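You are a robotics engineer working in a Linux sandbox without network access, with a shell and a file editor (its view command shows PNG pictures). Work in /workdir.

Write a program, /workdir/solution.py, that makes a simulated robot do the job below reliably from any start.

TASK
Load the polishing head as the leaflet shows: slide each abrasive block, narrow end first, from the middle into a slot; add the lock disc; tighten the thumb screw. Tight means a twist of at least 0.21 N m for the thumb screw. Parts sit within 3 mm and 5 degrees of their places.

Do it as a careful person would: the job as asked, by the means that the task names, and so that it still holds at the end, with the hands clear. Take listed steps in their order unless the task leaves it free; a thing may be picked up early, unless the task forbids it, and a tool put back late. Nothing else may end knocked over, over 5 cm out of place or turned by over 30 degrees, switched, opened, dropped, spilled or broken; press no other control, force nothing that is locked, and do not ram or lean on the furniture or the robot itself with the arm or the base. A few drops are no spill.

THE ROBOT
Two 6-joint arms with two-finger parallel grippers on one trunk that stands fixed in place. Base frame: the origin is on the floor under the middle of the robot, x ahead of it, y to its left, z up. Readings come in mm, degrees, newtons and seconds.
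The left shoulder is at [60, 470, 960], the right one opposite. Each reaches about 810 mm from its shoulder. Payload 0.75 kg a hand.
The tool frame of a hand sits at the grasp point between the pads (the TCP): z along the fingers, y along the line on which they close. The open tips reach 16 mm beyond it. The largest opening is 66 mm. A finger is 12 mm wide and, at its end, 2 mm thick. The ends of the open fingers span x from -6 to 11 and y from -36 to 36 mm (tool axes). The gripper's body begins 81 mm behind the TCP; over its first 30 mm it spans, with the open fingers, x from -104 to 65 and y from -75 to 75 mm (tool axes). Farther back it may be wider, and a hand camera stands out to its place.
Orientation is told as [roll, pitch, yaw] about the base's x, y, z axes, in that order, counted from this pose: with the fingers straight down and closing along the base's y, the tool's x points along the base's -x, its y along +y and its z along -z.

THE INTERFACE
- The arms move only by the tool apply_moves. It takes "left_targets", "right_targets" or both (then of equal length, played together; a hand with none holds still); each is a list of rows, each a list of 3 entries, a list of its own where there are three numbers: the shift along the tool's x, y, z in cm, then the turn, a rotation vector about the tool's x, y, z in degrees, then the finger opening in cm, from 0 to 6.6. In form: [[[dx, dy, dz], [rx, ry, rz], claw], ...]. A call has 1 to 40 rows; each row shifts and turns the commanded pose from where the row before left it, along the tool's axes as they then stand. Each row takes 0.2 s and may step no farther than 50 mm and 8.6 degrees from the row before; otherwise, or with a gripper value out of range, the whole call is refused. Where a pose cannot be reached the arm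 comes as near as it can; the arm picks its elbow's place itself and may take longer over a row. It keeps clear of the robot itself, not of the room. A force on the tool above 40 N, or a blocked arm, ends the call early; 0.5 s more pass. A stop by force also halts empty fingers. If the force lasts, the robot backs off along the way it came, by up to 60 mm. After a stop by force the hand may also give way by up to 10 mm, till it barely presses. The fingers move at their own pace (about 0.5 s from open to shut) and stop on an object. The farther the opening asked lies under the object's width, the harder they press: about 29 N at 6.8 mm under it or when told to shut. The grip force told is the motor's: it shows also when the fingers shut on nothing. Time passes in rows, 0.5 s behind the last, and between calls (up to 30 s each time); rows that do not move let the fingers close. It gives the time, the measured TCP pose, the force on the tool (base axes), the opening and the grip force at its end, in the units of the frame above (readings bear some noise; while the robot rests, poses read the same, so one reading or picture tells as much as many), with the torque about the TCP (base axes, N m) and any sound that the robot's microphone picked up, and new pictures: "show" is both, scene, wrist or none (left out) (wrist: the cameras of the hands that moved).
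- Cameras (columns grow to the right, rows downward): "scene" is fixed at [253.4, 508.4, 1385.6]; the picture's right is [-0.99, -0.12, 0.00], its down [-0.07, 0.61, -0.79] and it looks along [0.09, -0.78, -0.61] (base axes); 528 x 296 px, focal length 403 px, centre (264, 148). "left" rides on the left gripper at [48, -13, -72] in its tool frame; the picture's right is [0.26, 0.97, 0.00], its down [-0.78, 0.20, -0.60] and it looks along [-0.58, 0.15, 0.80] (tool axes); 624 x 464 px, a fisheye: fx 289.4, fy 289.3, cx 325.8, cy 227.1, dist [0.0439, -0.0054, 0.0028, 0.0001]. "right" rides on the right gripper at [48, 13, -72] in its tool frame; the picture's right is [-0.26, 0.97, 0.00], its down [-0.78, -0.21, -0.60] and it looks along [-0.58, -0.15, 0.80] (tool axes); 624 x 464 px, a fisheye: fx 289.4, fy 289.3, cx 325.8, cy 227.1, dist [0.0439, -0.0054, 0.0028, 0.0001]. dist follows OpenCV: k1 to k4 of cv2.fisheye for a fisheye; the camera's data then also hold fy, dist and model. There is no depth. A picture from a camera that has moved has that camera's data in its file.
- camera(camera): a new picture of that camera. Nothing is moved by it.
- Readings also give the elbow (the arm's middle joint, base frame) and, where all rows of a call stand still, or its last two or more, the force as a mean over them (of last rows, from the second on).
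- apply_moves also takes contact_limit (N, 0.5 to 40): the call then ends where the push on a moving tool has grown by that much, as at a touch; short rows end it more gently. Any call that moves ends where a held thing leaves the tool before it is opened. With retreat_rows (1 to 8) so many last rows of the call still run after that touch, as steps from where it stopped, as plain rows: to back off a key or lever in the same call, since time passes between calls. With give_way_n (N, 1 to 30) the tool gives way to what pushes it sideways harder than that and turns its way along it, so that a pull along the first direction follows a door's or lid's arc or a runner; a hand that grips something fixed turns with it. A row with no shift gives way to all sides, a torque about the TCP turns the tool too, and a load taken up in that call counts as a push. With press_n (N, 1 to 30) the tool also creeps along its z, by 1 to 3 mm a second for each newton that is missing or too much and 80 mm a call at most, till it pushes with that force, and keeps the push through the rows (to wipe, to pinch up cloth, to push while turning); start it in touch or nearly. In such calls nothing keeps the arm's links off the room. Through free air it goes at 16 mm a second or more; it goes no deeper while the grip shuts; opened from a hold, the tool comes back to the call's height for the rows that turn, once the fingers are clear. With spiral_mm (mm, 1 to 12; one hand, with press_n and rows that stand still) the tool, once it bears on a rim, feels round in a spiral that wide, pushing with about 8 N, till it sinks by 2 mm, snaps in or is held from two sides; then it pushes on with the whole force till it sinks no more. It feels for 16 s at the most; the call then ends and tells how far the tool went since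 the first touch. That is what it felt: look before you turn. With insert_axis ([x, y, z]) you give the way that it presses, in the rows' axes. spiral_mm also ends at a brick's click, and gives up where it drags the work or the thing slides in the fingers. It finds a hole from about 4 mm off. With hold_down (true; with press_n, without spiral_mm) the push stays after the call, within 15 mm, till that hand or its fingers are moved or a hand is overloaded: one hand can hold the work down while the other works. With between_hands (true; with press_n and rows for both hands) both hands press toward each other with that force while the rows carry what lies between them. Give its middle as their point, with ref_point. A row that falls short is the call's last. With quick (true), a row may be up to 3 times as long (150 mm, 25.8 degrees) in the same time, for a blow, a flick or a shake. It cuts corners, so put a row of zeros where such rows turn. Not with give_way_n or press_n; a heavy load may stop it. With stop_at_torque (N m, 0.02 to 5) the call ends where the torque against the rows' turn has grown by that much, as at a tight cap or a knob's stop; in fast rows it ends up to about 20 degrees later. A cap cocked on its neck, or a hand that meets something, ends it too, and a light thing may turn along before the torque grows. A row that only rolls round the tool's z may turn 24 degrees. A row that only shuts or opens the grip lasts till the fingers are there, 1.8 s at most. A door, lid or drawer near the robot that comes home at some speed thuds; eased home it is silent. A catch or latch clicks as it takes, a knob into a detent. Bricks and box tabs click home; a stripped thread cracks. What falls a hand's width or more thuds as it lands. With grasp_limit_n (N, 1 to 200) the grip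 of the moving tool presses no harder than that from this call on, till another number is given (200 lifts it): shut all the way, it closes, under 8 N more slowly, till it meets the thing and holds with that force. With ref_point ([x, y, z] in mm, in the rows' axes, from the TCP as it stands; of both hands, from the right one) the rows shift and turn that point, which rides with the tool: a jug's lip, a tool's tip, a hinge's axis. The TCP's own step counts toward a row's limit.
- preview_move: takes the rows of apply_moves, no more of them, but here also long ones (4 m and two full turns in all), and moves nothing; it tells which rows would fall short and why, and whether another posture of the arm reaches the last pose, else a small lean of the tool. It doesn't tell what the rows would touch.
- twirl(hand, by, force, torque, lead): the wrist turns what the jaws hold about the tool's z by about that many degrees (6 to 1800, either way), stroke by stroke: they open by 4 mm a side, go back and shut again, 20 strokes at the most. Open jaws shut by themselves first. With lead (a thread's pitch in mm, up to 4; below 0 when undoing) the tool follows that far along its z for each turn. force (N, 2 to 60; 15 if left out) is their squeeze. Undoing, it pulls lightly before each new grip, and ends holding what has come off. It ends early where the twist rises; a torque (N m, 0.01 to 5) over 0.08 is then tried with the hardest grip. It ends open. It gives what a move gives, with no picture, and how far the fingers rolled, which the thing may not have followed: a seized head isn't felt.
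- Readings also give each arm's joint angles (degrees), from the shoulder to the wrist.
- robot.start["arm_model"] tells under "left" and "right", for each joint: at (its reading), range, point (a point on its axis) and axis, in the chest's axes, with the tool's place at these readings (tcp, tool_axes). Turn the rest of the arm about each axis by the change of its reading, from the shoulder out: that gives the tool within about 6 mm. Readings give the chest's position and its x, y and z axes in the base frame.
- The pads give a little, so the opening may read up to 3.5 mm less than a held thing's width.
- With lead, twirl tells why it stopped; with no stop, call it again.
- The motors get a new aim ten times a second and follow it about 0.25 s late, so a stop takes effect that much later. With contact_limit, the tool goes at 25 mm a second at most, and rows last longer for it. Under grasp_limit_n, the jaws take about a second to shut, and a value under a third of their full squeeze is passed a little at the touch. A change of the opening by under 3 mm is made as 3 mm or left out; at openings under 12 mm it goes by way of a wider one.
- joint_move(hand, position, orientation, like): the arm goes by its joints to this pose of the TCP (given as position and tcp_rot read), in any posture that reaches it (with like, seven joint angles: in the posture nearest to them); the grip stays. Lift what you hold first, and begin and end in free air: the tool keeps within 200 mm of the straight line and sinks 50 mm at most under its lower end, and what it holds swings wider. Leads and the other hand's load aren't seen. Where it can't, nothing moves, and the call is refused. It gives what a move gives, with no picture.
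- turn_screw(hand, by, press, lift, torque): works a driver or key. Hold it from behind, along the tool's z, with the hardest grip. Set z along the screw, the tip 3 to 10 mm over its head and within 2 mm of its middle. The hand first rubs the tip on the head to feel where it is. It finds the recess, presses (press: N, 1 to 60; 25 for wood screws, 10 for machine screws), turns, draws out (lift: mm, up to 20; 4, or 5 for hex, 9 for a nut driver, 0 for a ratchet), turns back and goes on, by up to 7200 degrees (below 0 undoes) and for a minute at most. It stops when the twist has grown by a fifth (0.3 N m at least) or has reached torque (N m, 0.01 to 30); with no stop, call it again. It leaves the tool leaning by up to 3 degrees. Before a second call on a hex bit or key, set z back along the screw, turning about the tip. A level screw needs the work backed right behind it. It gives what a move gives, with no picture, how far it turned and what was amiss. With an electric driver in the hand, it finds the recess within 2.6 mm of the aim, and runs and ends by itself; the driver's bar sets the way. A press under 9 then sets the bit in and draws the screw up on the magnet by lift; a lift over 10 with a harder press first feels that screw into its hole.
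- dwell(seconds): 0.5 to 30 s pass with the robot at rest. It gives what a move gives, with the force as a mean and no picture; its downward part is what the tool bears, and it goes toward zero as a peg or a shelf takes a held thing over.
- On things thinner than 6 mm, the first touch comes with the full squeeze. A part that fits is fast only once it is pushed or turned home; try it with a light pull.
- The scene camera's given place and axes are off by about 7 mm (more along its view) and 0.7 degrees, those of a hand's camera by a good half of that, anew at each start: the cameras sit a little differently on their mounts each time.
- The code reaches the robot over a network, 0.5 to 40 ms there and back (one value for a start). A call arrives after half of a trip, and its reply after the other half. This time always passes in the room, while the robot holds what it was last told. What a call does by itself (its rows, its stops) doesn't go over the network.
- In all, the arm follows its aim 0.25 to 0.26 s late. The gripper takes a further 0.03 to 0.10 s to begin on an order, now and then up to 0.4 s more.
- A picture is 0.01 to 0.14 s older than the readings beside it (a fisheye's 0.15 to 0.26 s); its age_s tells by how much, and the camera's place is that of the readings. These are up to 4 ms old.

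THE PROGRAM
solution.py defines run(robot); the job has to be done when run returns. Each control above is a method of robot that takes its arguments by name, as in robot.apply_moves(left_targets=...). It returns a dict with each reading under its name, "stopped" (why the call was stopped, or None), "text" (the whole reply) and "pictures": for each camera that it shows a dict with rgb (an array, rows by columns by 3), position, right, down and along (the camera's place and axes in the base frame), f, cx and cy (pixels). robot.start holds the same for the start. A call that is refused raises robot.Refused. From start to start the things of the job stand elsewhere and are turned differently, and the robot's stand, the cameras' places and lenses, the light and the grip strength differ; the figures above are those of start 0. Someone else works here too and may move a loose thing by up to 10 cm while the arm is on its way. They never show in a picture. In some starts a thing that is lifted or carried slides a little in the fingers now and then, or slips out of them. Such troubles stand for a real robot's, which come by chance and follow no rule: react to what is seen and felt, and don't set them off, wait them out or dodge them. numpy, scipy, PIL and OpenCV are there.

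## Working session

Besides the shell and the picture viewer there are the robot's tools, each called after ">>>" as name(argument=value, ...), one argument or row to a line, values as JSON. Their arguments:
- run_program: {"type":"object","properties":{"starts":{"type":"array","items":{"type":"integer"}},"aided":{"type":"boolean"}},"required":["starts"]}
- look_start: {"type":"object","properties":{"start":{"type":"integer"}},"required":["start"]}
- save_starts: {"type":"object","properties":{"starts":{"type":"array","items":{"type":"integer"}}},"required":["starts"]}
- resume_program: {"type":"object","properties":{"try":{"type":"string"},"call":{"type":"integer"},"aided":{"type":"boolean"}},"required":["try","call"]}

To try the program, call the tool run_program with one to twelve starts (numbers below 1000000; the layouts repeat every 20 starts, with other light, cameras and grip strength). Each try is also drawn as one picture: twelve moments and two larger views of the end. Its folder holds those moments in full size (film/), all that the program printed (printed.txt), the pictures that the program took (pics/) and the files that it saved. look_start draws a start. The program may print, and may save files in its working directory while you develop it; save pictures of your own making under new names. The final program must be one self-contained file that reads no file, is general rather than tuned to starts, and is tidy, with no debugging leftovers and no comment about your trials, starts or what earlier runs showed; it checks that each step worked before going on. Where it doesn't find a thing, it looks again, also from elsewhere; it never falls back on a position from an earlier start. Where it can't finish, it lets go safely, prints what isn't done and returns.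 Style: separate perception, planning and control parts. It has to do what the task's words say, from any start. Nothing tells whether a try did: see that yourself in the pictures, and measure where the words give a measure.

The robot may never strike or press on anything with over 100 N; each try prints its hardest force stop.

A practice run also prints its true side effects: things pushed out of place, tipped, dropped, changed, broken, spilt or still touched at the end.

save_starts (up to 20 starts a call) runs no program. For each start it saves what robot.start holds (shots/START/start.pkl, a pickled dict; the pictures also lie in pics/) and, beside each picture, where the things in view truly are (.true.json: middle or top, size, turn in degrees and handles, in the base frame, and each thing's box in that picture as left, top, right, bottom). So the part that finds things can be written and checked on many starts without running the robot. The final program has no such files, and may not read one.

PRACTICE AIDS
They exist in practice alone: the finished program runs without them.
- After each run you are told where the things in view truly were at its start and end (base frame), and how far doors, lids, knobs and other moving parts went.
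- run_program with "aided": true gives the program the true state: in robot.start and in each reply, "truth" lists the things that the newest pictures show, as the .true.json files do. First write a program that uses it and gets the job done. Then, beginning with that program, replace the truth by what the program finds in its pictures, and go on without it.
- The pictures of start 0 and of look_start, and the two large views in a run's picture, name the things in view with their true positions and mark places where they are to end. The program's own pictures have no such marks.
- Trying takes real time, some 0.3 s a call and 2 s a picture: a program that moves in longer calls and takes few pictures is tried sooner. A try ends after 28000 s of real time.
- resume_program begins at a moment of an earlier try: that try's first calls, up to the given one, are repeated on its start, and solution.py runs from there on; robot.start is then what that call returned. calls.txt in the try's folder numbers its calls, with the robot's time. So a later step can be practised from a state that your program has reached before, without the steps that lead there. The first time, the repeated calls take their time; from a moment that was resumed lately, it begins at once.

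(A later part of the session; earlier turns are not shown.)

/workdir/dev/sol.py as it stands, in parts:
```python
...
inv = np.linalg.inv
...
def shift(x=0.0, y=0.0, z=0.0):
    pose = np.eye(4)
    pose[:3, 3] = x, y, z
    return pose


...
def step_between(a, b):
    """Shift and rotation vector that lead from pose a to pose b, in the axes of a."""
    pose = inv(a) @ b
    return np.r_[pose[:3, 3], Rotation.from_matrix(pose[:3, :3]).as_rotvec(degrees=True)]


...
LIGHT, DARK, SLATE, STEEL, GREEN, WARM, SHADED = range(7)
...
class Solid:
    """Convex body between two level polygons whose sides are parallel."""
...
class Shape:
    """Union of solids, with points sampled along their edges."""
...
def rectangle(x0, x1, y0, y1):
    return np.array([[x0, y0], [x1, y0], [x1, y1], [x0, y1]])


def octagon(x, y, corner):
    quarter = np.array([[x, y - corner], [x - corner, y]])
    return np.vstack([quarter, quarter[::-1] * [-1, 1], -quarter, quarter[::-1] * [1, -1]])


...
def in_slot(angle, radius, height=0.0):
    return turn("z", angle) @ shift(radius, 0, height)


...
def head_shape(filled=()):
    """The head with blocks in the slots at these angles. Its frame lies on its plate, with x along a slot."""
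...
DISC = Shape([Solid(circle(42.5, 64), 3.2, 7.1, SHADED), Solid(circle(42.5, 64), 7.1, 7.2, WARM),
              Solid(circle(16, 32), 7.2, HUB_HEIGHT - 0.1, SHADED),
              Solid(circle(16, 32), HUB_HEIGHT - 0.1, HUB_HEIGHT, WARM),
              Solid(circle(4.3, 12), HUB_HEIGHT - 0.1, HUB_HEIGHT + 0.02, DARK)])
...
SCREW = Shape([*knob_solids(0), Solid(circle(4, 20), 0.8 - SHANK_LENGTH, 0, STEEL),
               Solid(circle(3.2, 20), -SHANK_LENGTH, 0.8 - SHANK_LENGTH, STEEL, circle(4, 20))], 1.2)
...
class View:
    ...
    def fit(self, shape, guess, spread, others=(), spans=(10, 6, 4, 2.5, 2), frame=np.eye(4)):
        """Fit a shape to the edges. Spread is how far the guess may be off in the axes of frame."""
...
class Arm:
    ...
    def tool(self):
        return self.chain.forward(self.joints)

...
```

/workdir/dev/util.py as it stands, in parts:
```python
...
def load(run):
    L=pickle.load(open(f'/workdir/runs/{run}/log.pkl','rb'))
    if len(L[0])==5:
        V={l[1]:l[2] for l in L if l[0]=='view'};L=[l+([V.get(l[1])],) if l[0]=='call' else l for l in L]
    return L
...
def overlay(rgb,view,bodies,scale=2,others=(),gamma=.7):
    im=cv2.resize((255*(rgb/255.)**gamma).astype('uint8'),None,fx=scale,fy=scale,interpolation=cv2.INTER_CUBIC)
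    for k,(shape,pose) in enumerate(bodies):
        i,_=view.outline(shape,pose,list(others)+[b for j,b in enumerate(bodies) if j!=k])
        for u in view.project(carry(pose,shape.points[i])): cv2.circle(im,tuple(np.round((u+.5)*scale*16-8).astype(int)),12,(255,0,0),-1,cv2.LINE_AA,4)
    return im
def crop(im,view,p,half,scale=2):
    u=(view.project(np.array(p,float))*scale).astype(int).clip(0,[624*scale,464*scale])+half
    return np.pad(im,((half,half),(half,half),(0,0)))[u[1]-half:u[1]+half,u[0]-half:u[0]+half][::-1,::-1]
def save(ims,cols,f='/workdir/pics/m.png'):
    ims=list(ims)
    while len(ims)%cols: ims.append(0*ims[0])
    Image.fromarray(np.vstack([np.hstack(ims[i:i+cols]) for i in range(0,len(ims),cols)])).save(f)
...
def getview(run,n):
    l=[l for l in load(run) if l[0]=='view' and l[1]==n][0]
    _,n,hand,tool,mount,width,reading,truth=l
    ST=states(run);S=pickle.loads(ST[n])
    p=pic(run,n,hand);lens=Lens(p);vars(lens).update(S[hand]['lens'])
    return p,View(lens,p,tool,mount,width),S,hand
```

View /workdir/runs/023_start8/film.png

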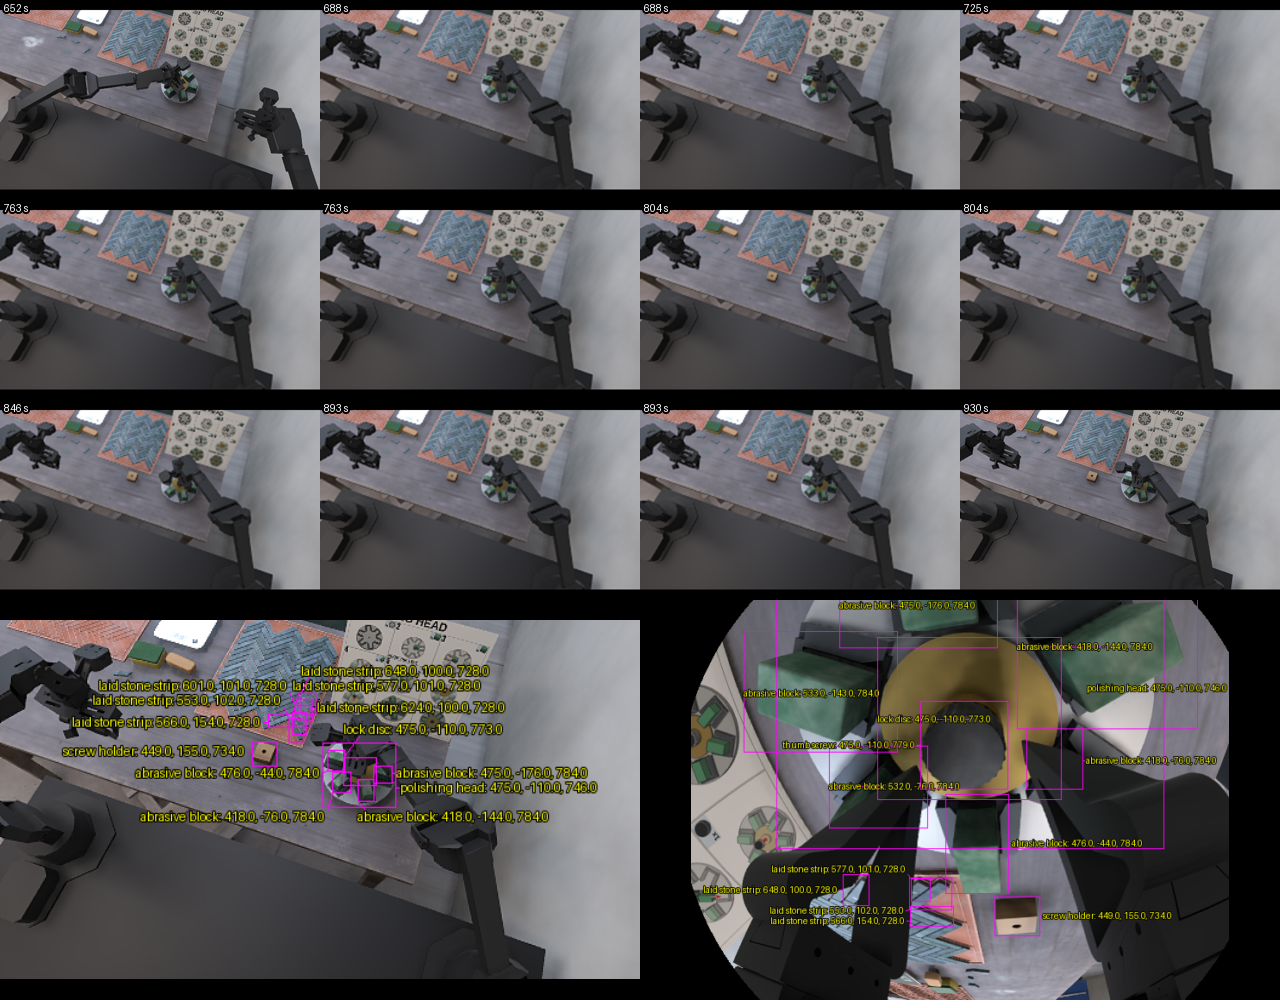

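```bash
cd /workdir/dev; cat > t24.py <<'E'
from util import *
ims=[]
for run,n,z in (('022_start8',8,24),('022_start8',26,23),('022_start8',64,20),('023_start8',57,19),('020_start8',14,24),('020_start8',1,None)):
    try: p,v,S,hand=getview(run,n)
    except Exception as e: print(run,n,e,[l[1] for l in load(run) if l[0]=='view']);continue
    O=[(head_shape(S['filled']),S['head'])];f=v.fit(*O[0],(3,3,3,.5,.5,1),[(DISC,S['head'])]);H=f.pose;O=[(O[0][0],H),(DISC,H)]
    P=H@shift(z=z) if z else v.tool@S[hand]['load'][1]
    d=v.fit(DISC,H,(2,2,2,.3,.3,.01),[O[0],(SCREW,P)])
    g=v.fit(SCREW,P,(2,2,4,.3,.3,.01),O)
    print(run,n,round(f.score,2),f.count,'disc',round(d.score,2),(inv(H)@d.pose)[:3,3],'screw',round(g.score,2),g.count,(inv(H)@g.pose)[:3,3])
    ims.append(crop(overlay(p['rgb'],v,[(SCREW,g.pose)],3,O),v,g.pose[:3,3],300,3))
save(ims,3)
E
python t24.py
```

```text
022_start8 8 list index out of range [7, 9, 23, 26, 36, 39, 53, 56, 64]
022_start8 26 0.39 290 disc 0.47 [0.   0.01 1.34] screw 0.44 191 [ 0.72 -1.12 24.98]
022_start8 64 0.52 277 disc 0.67 [0.4  0.5  0.95] screw 0.49 193 [ 0.66  0.64 21.74]
023_start8 57 0.41 384 disc 0.59 [-0.78  0.19  0.54] screw 0.7 180 [-1.37 -0.13 20.04]
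020_start8 14 0.36 235 disc 0.59 [-0.82  1.22  0.09] screw 0.66 153 [-1.5   1.56 24.49]
020_start8 1 0.38 257 disc 0.76 [ 1.63  1.31 -0.14] screw 0.59 173 [ 2.98 -0.44 46.85]
```

View /workdir/pics/m.png

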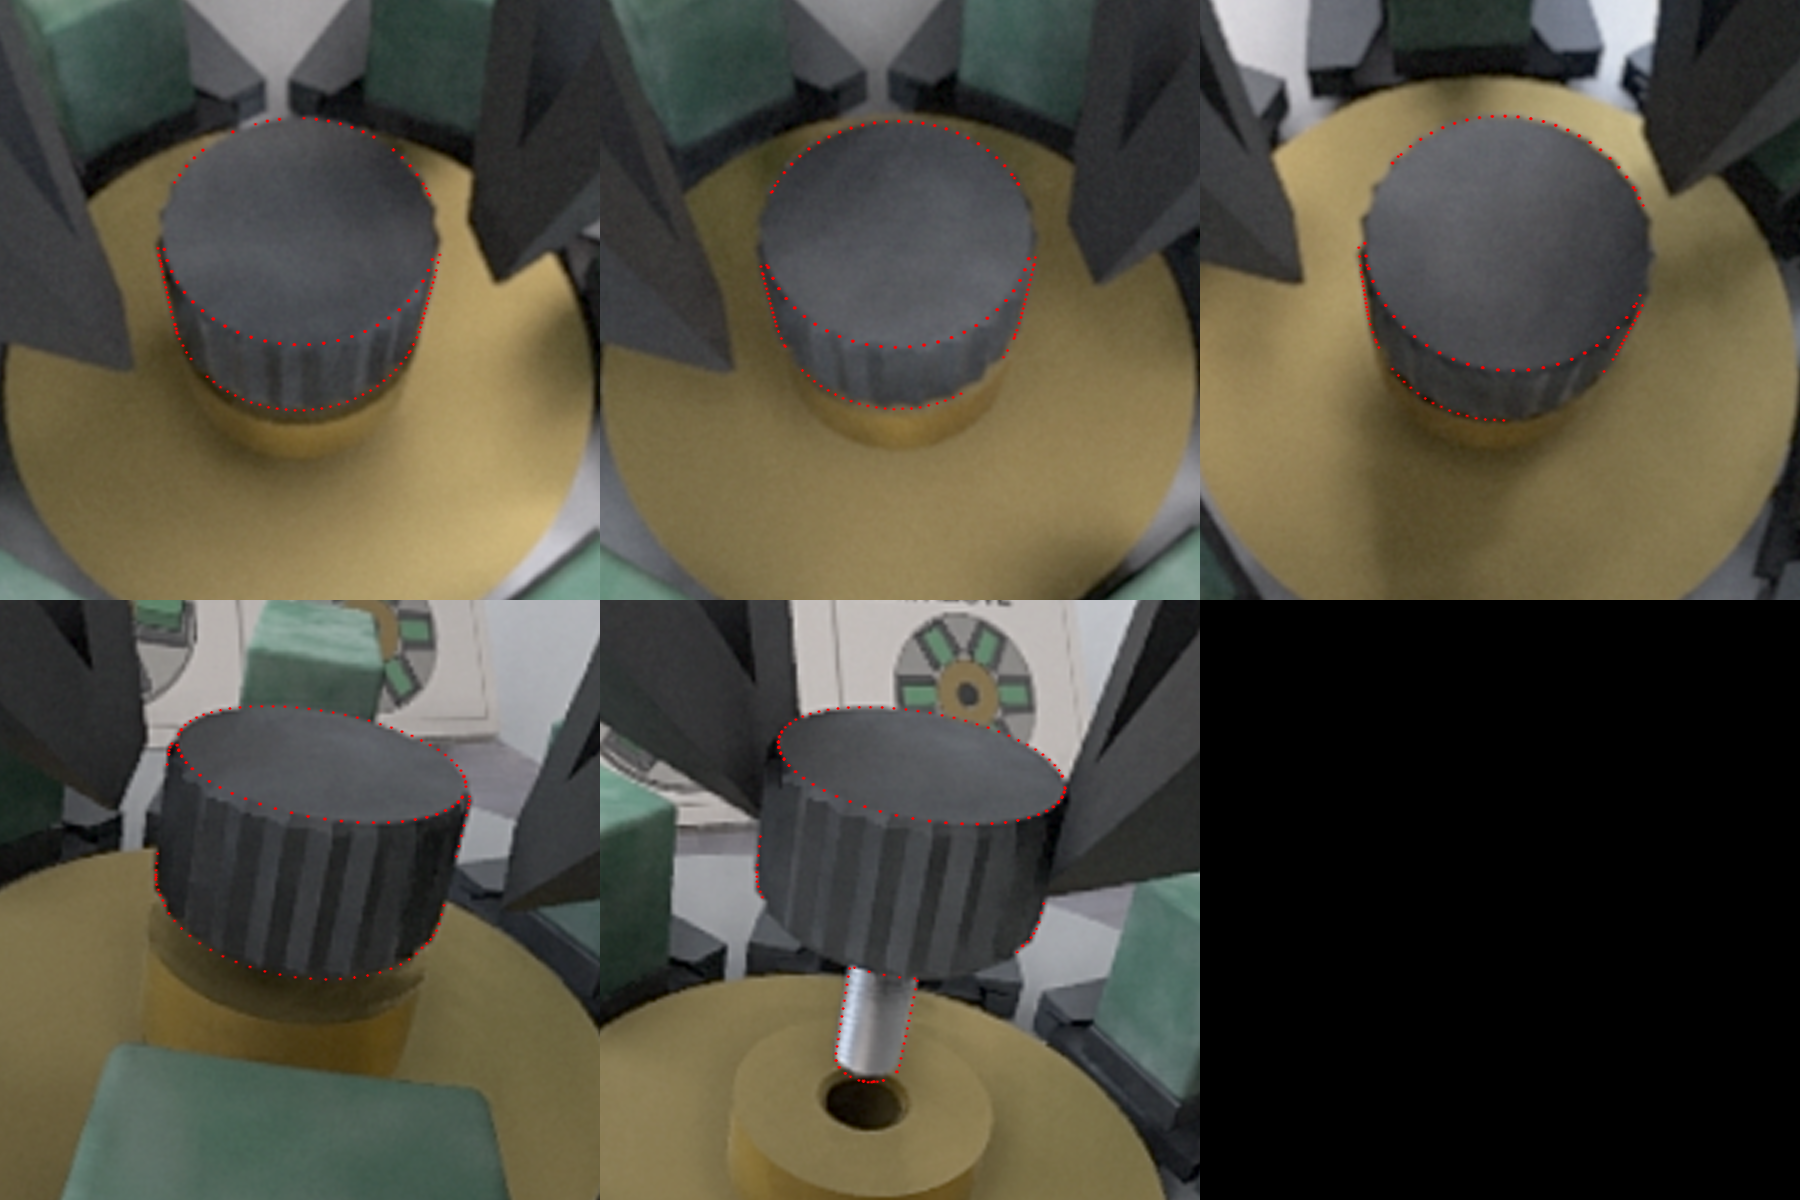

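```bash
cd /workdir/dev; cat > t25.py <<'E'
from util import *
import sol
V=[]
for run,n,z in (('022_start8',7,24),('022_start8',26,23),('022_start8',64,20),('023_start8',57,19),('020_start8',16,24),('020_start8',1,None),('017_start8',46,-1),('017_start8',48,-1),('017_start8',13,-2),('017_start8',26,-2),('017_start8',41,-2),('019_start8',16,None)):
    p,v,S,hand=getview(run,n)
    H=S['head'];ld=S[hand]['load']
    if z==-2: O=[(DISC,v.tool@ld[1])]
    else:
        O=[(DISC,H)]
        if z is None: O.append((SCREW,v.tool@ld[1]))
        elif z>0: O.append((SCREW,H@shift(z=z)))
    H=v.fit(head_shape(S['filled']),H,(3,3,3,.5,.5,1),O).pose
    V.append([v,H,O,p])
base=head_shape().solids
def model(x):
    R,zt,a,b,zb,c=x
    so=list(base)
    for ang in range(0,360,60):
        pose=in_slot(ang,R);body=octagon(a,b,c)
        foot = [[-22, -17.8], [20, -15], [22, -13.6], [22, 13.6], [20, 15], [-22, 17.8]]
        so+=[Solid(body, zb, zt-c, GREEN, pose=pose), Solid(body, zt-c, zt, GREEN, octagon(a-c, b-c, 0.414*c), pose),
            Solid(rectangle(-21.5, 21.5, -10.7, 10.7), 5.6, zb, DARK, pose=pose), Solid(foot, 0, 5.6, DARK, pose=pose)]
    return Shape(so,3.0)
def score(x,show=False):
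    M=model(x);t=[];ims=[]
    for e in V:
        v,P,oth,p=e
        f=v.fit(M,P,(2,2,2,.5,.5,1),oth,(4,2.5,2)[:3 if show else 2]);t.append(f.score)
        if show:
            e[1]=f.pose
            d=v.fit(DISC,oth[0][1],(2,2,2,.3,.3,.01),[(M,f.pose)]+oth[1:])
            print(round(f.score,2),f.count,step_between(P,f.pose),'disc',(d.pose-f.pose)[:3,3])
            ims.append(crop(overlay(p['rgb'],v,[(M,f.pose)],2,oth),v,f.pose[:3,3]+[0,0,20],450,2))
    if show: save([ims[i] for i in (1,3,5,7)],2)
    return np.mean(t)
x=np.array([67,39.7,21,11,11,1]);score(x,True);best=score(x);print(best)
for st in (.4,.2):
  for i in range(6):
    for sg in (1,-1):
        ok=False
        while True:
            y=x.copy();y[i]+=sg*st
            if y[5]<.1: break
            s=score(y)
            if s>best+5e-4: best,x,ok=s,y,True
            else: break
        if ok: break
    print(i,x,best,flush=True)
  score(x,True);best=score(x)
E
OMP_NUM_THREADS=1 python t25.py
```

```text
0.48 482 [-0.05  0.07  0.02 -0.02  0.07  0.  ] disc [0.09 0.02 1.42]
0.48 398 [-0.05 -0.05  0.01  0.04  0.01  0.02] disc [-0.    0.03  1.33]
0.51 367 [ 0.   -0.04 -0.01 -0.06 -0.02  0.02] disc [0.09 0.68 0.96]
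0.43 499 [-0.08 -0.23  0.01 -0.1   0.41  0.13] disc [-0.82  0.02  0.51]
0.58 329 [ 0.01  0.01 -0.05 -0.06  0.18 -0.19] disc [-1.01  0.3   0.15]
0.56 222 [ 0.01 -0.16 -0.2  -0.09  0.02  0.09] disc [0.67 2.11 0.04]
0.43 318 [-0.02  0.07  0.04 -0.01  0.   -0.07] disc [ 1.19  0.83 -0.14]
0.51 515 [ 0.06  0.01 -0.02 -0.   -0.08  0.04] disc [1.15 0.79 0.39]
0.5 259 [ 0.08  0.01 -0.32  0.13  0.09  0.04] disc [ 2.56  2.51 64.38]
0.44 269 [-0.01 -0.05 -0.01  0.07  0.05  0.04] disc [ 0.6   0.34 24.84]
0.45 248 [ 0.01  0.    0.05 -0.06 -0.04 -0.02] disc [-0.48 -0.55  2.48]
0.52 272 [ 0.08 -0.11 -0.1  -0.03 -0.03 -0.  ] disc [0.47 2.12 0.26]
0.5484650794238705
0 [67.  39.7 21.  11.  11.   1. ] 0.5484650794238705
1 [67.  40.1 21.  11.  11.   1. ] 0.5530174680031918
2 [67.  40.1 21.  11.  11.   1. ] 0.5530174680031918
3 [67.  40.1 21.  11.  11.   1. ] 0.5530174680031918
4 [67.  40.1 21.  11.  11.8  1. ] 0.5579587964845768
5 [67.  40.1 21.  11.  11.8  1.4] 0.5604689084869688
0.46 505 [ 0.05  0.03  0.05  0.05 -0.03 -0.04] disc [ 0.06 -0.04  1.33]
0.42 410 [-0.03  0.06 -0.08  0.05 -0.04  0.02] disc [ 0.05 -0.03  1.47]
0.46 412 [-0.06  0.1  -0.09  0.23  0.09 -0.06] disc [0.2  0.62 1.06]
0.45 520 [-0.08  0.    0.09  0.01 -0.12 -0.05] disc [-0.75  0.06  0.39]
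0.51 347 [ 0.03  0.07 -0.11  0.05  0.02 -0.04] disc [-0.99  0.22  0.26]
0.52 241 [ 0.06  0.38 -0.05  0.45 -0.01  0.04] disc [0.81 1.75 0.1 ]
0.46 325 [ 0.09 -0.02 -0.14  0.    0.05  0.  ] disc [1.1  0.79 0.01]
0.51 538 [-0.05  0.   -0.04  0.05  0.11 -0.  ] disc [1.19 0.82 0.43]
0.59 269 [ 0.11  0.01  0.03 -0.01 -0.04  0.03] disc [ 2.46  2.46 64.35]
0.48 280 [ 0.02 -0.13 -0.14 -0.12  0.04 -0.13] disc [ 0.53  0.47 24.96]
0.46 260 [-0.05 -0.02 -0.14  0.08  0.06 -0.06] disc [-0.45 -0.51  2.62]
0.51 293 [ 0.01 -0.13 -0.22  0.02  0.04 -0.  ] disc [0.36 2.25 0.51]
0 [66.8 40.1 21.  11.  11.8  1.4] 0.5607790436571696
1 [66.8 40.1 21.  11.  11.8  1.4] 0.5607790436571696
2 [66.8 40.1 21.  11.  11.8  1.4] 0.5607790436571696
3 [66.8 40.1 21.  11.  11.8  1.4] 0.5607790436571696
4 [66.8 40.1 21.  11.  11.8  1.4] 0.5607790436571696
5 [66.8 40.1 21.  11.  11.8  1.2] 0.5636955959490134
0.45 535 [ 0.29 -0.12  0.55  0.05  0.12 -0.07] disc [-0.25 -0.08  0.79]
0.46 409 [ 0.12 -0.02  0.23  0.31  0.01 -0.01] disc [-0.07 -0.07  1.18]
0.51 413 [ 0.01  0.04 -0.14  0.06  0.04 -0.03] disc [0.21 0.57 1.19]
0.45 514 [-0.06 -0.01 -0.05  0.02  0.01  0.02] disc [-0.71  0.1   0.47]
0.58 349 [-0.12  0.2   0.05 -0.04 -0.08  0.05] disc [-0.78  0.11  0.21]
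0.54 242 [-0.13  0.16  0.11 -0.12  0.14 -0.17] disc [ 1.01  1.68 -0.02]
0.45 340 [-0.19  0.14  0.11 -0.05 -0.01  0.02] disc [ 1.33  0.77 -0.1 ]
0.52 539 [-0.07  0.04  0.03 -0.07 -0.13 -0.  ] disc [1.27 0.81 0.4 ]
0.5 277 [-0.1  -0.04 -0.04  0.02  0.03 -0.06] disc [ 2.51  2.54 64.42]
0.55 281 [-0.13  0.19 -0.04  0.02 -0.06  0.06] disc [ 0.72  0.36 25.01]
0.4 263 [-0.18  0.12  0.06 -0.04 -0.06 -0.02] disc [-0.23 -0.52  2.56]
0.53 286 [-0.16  0.47  0.27 -0.02 -0.09  0.05] disc [0.76 1.91 0.21]
```

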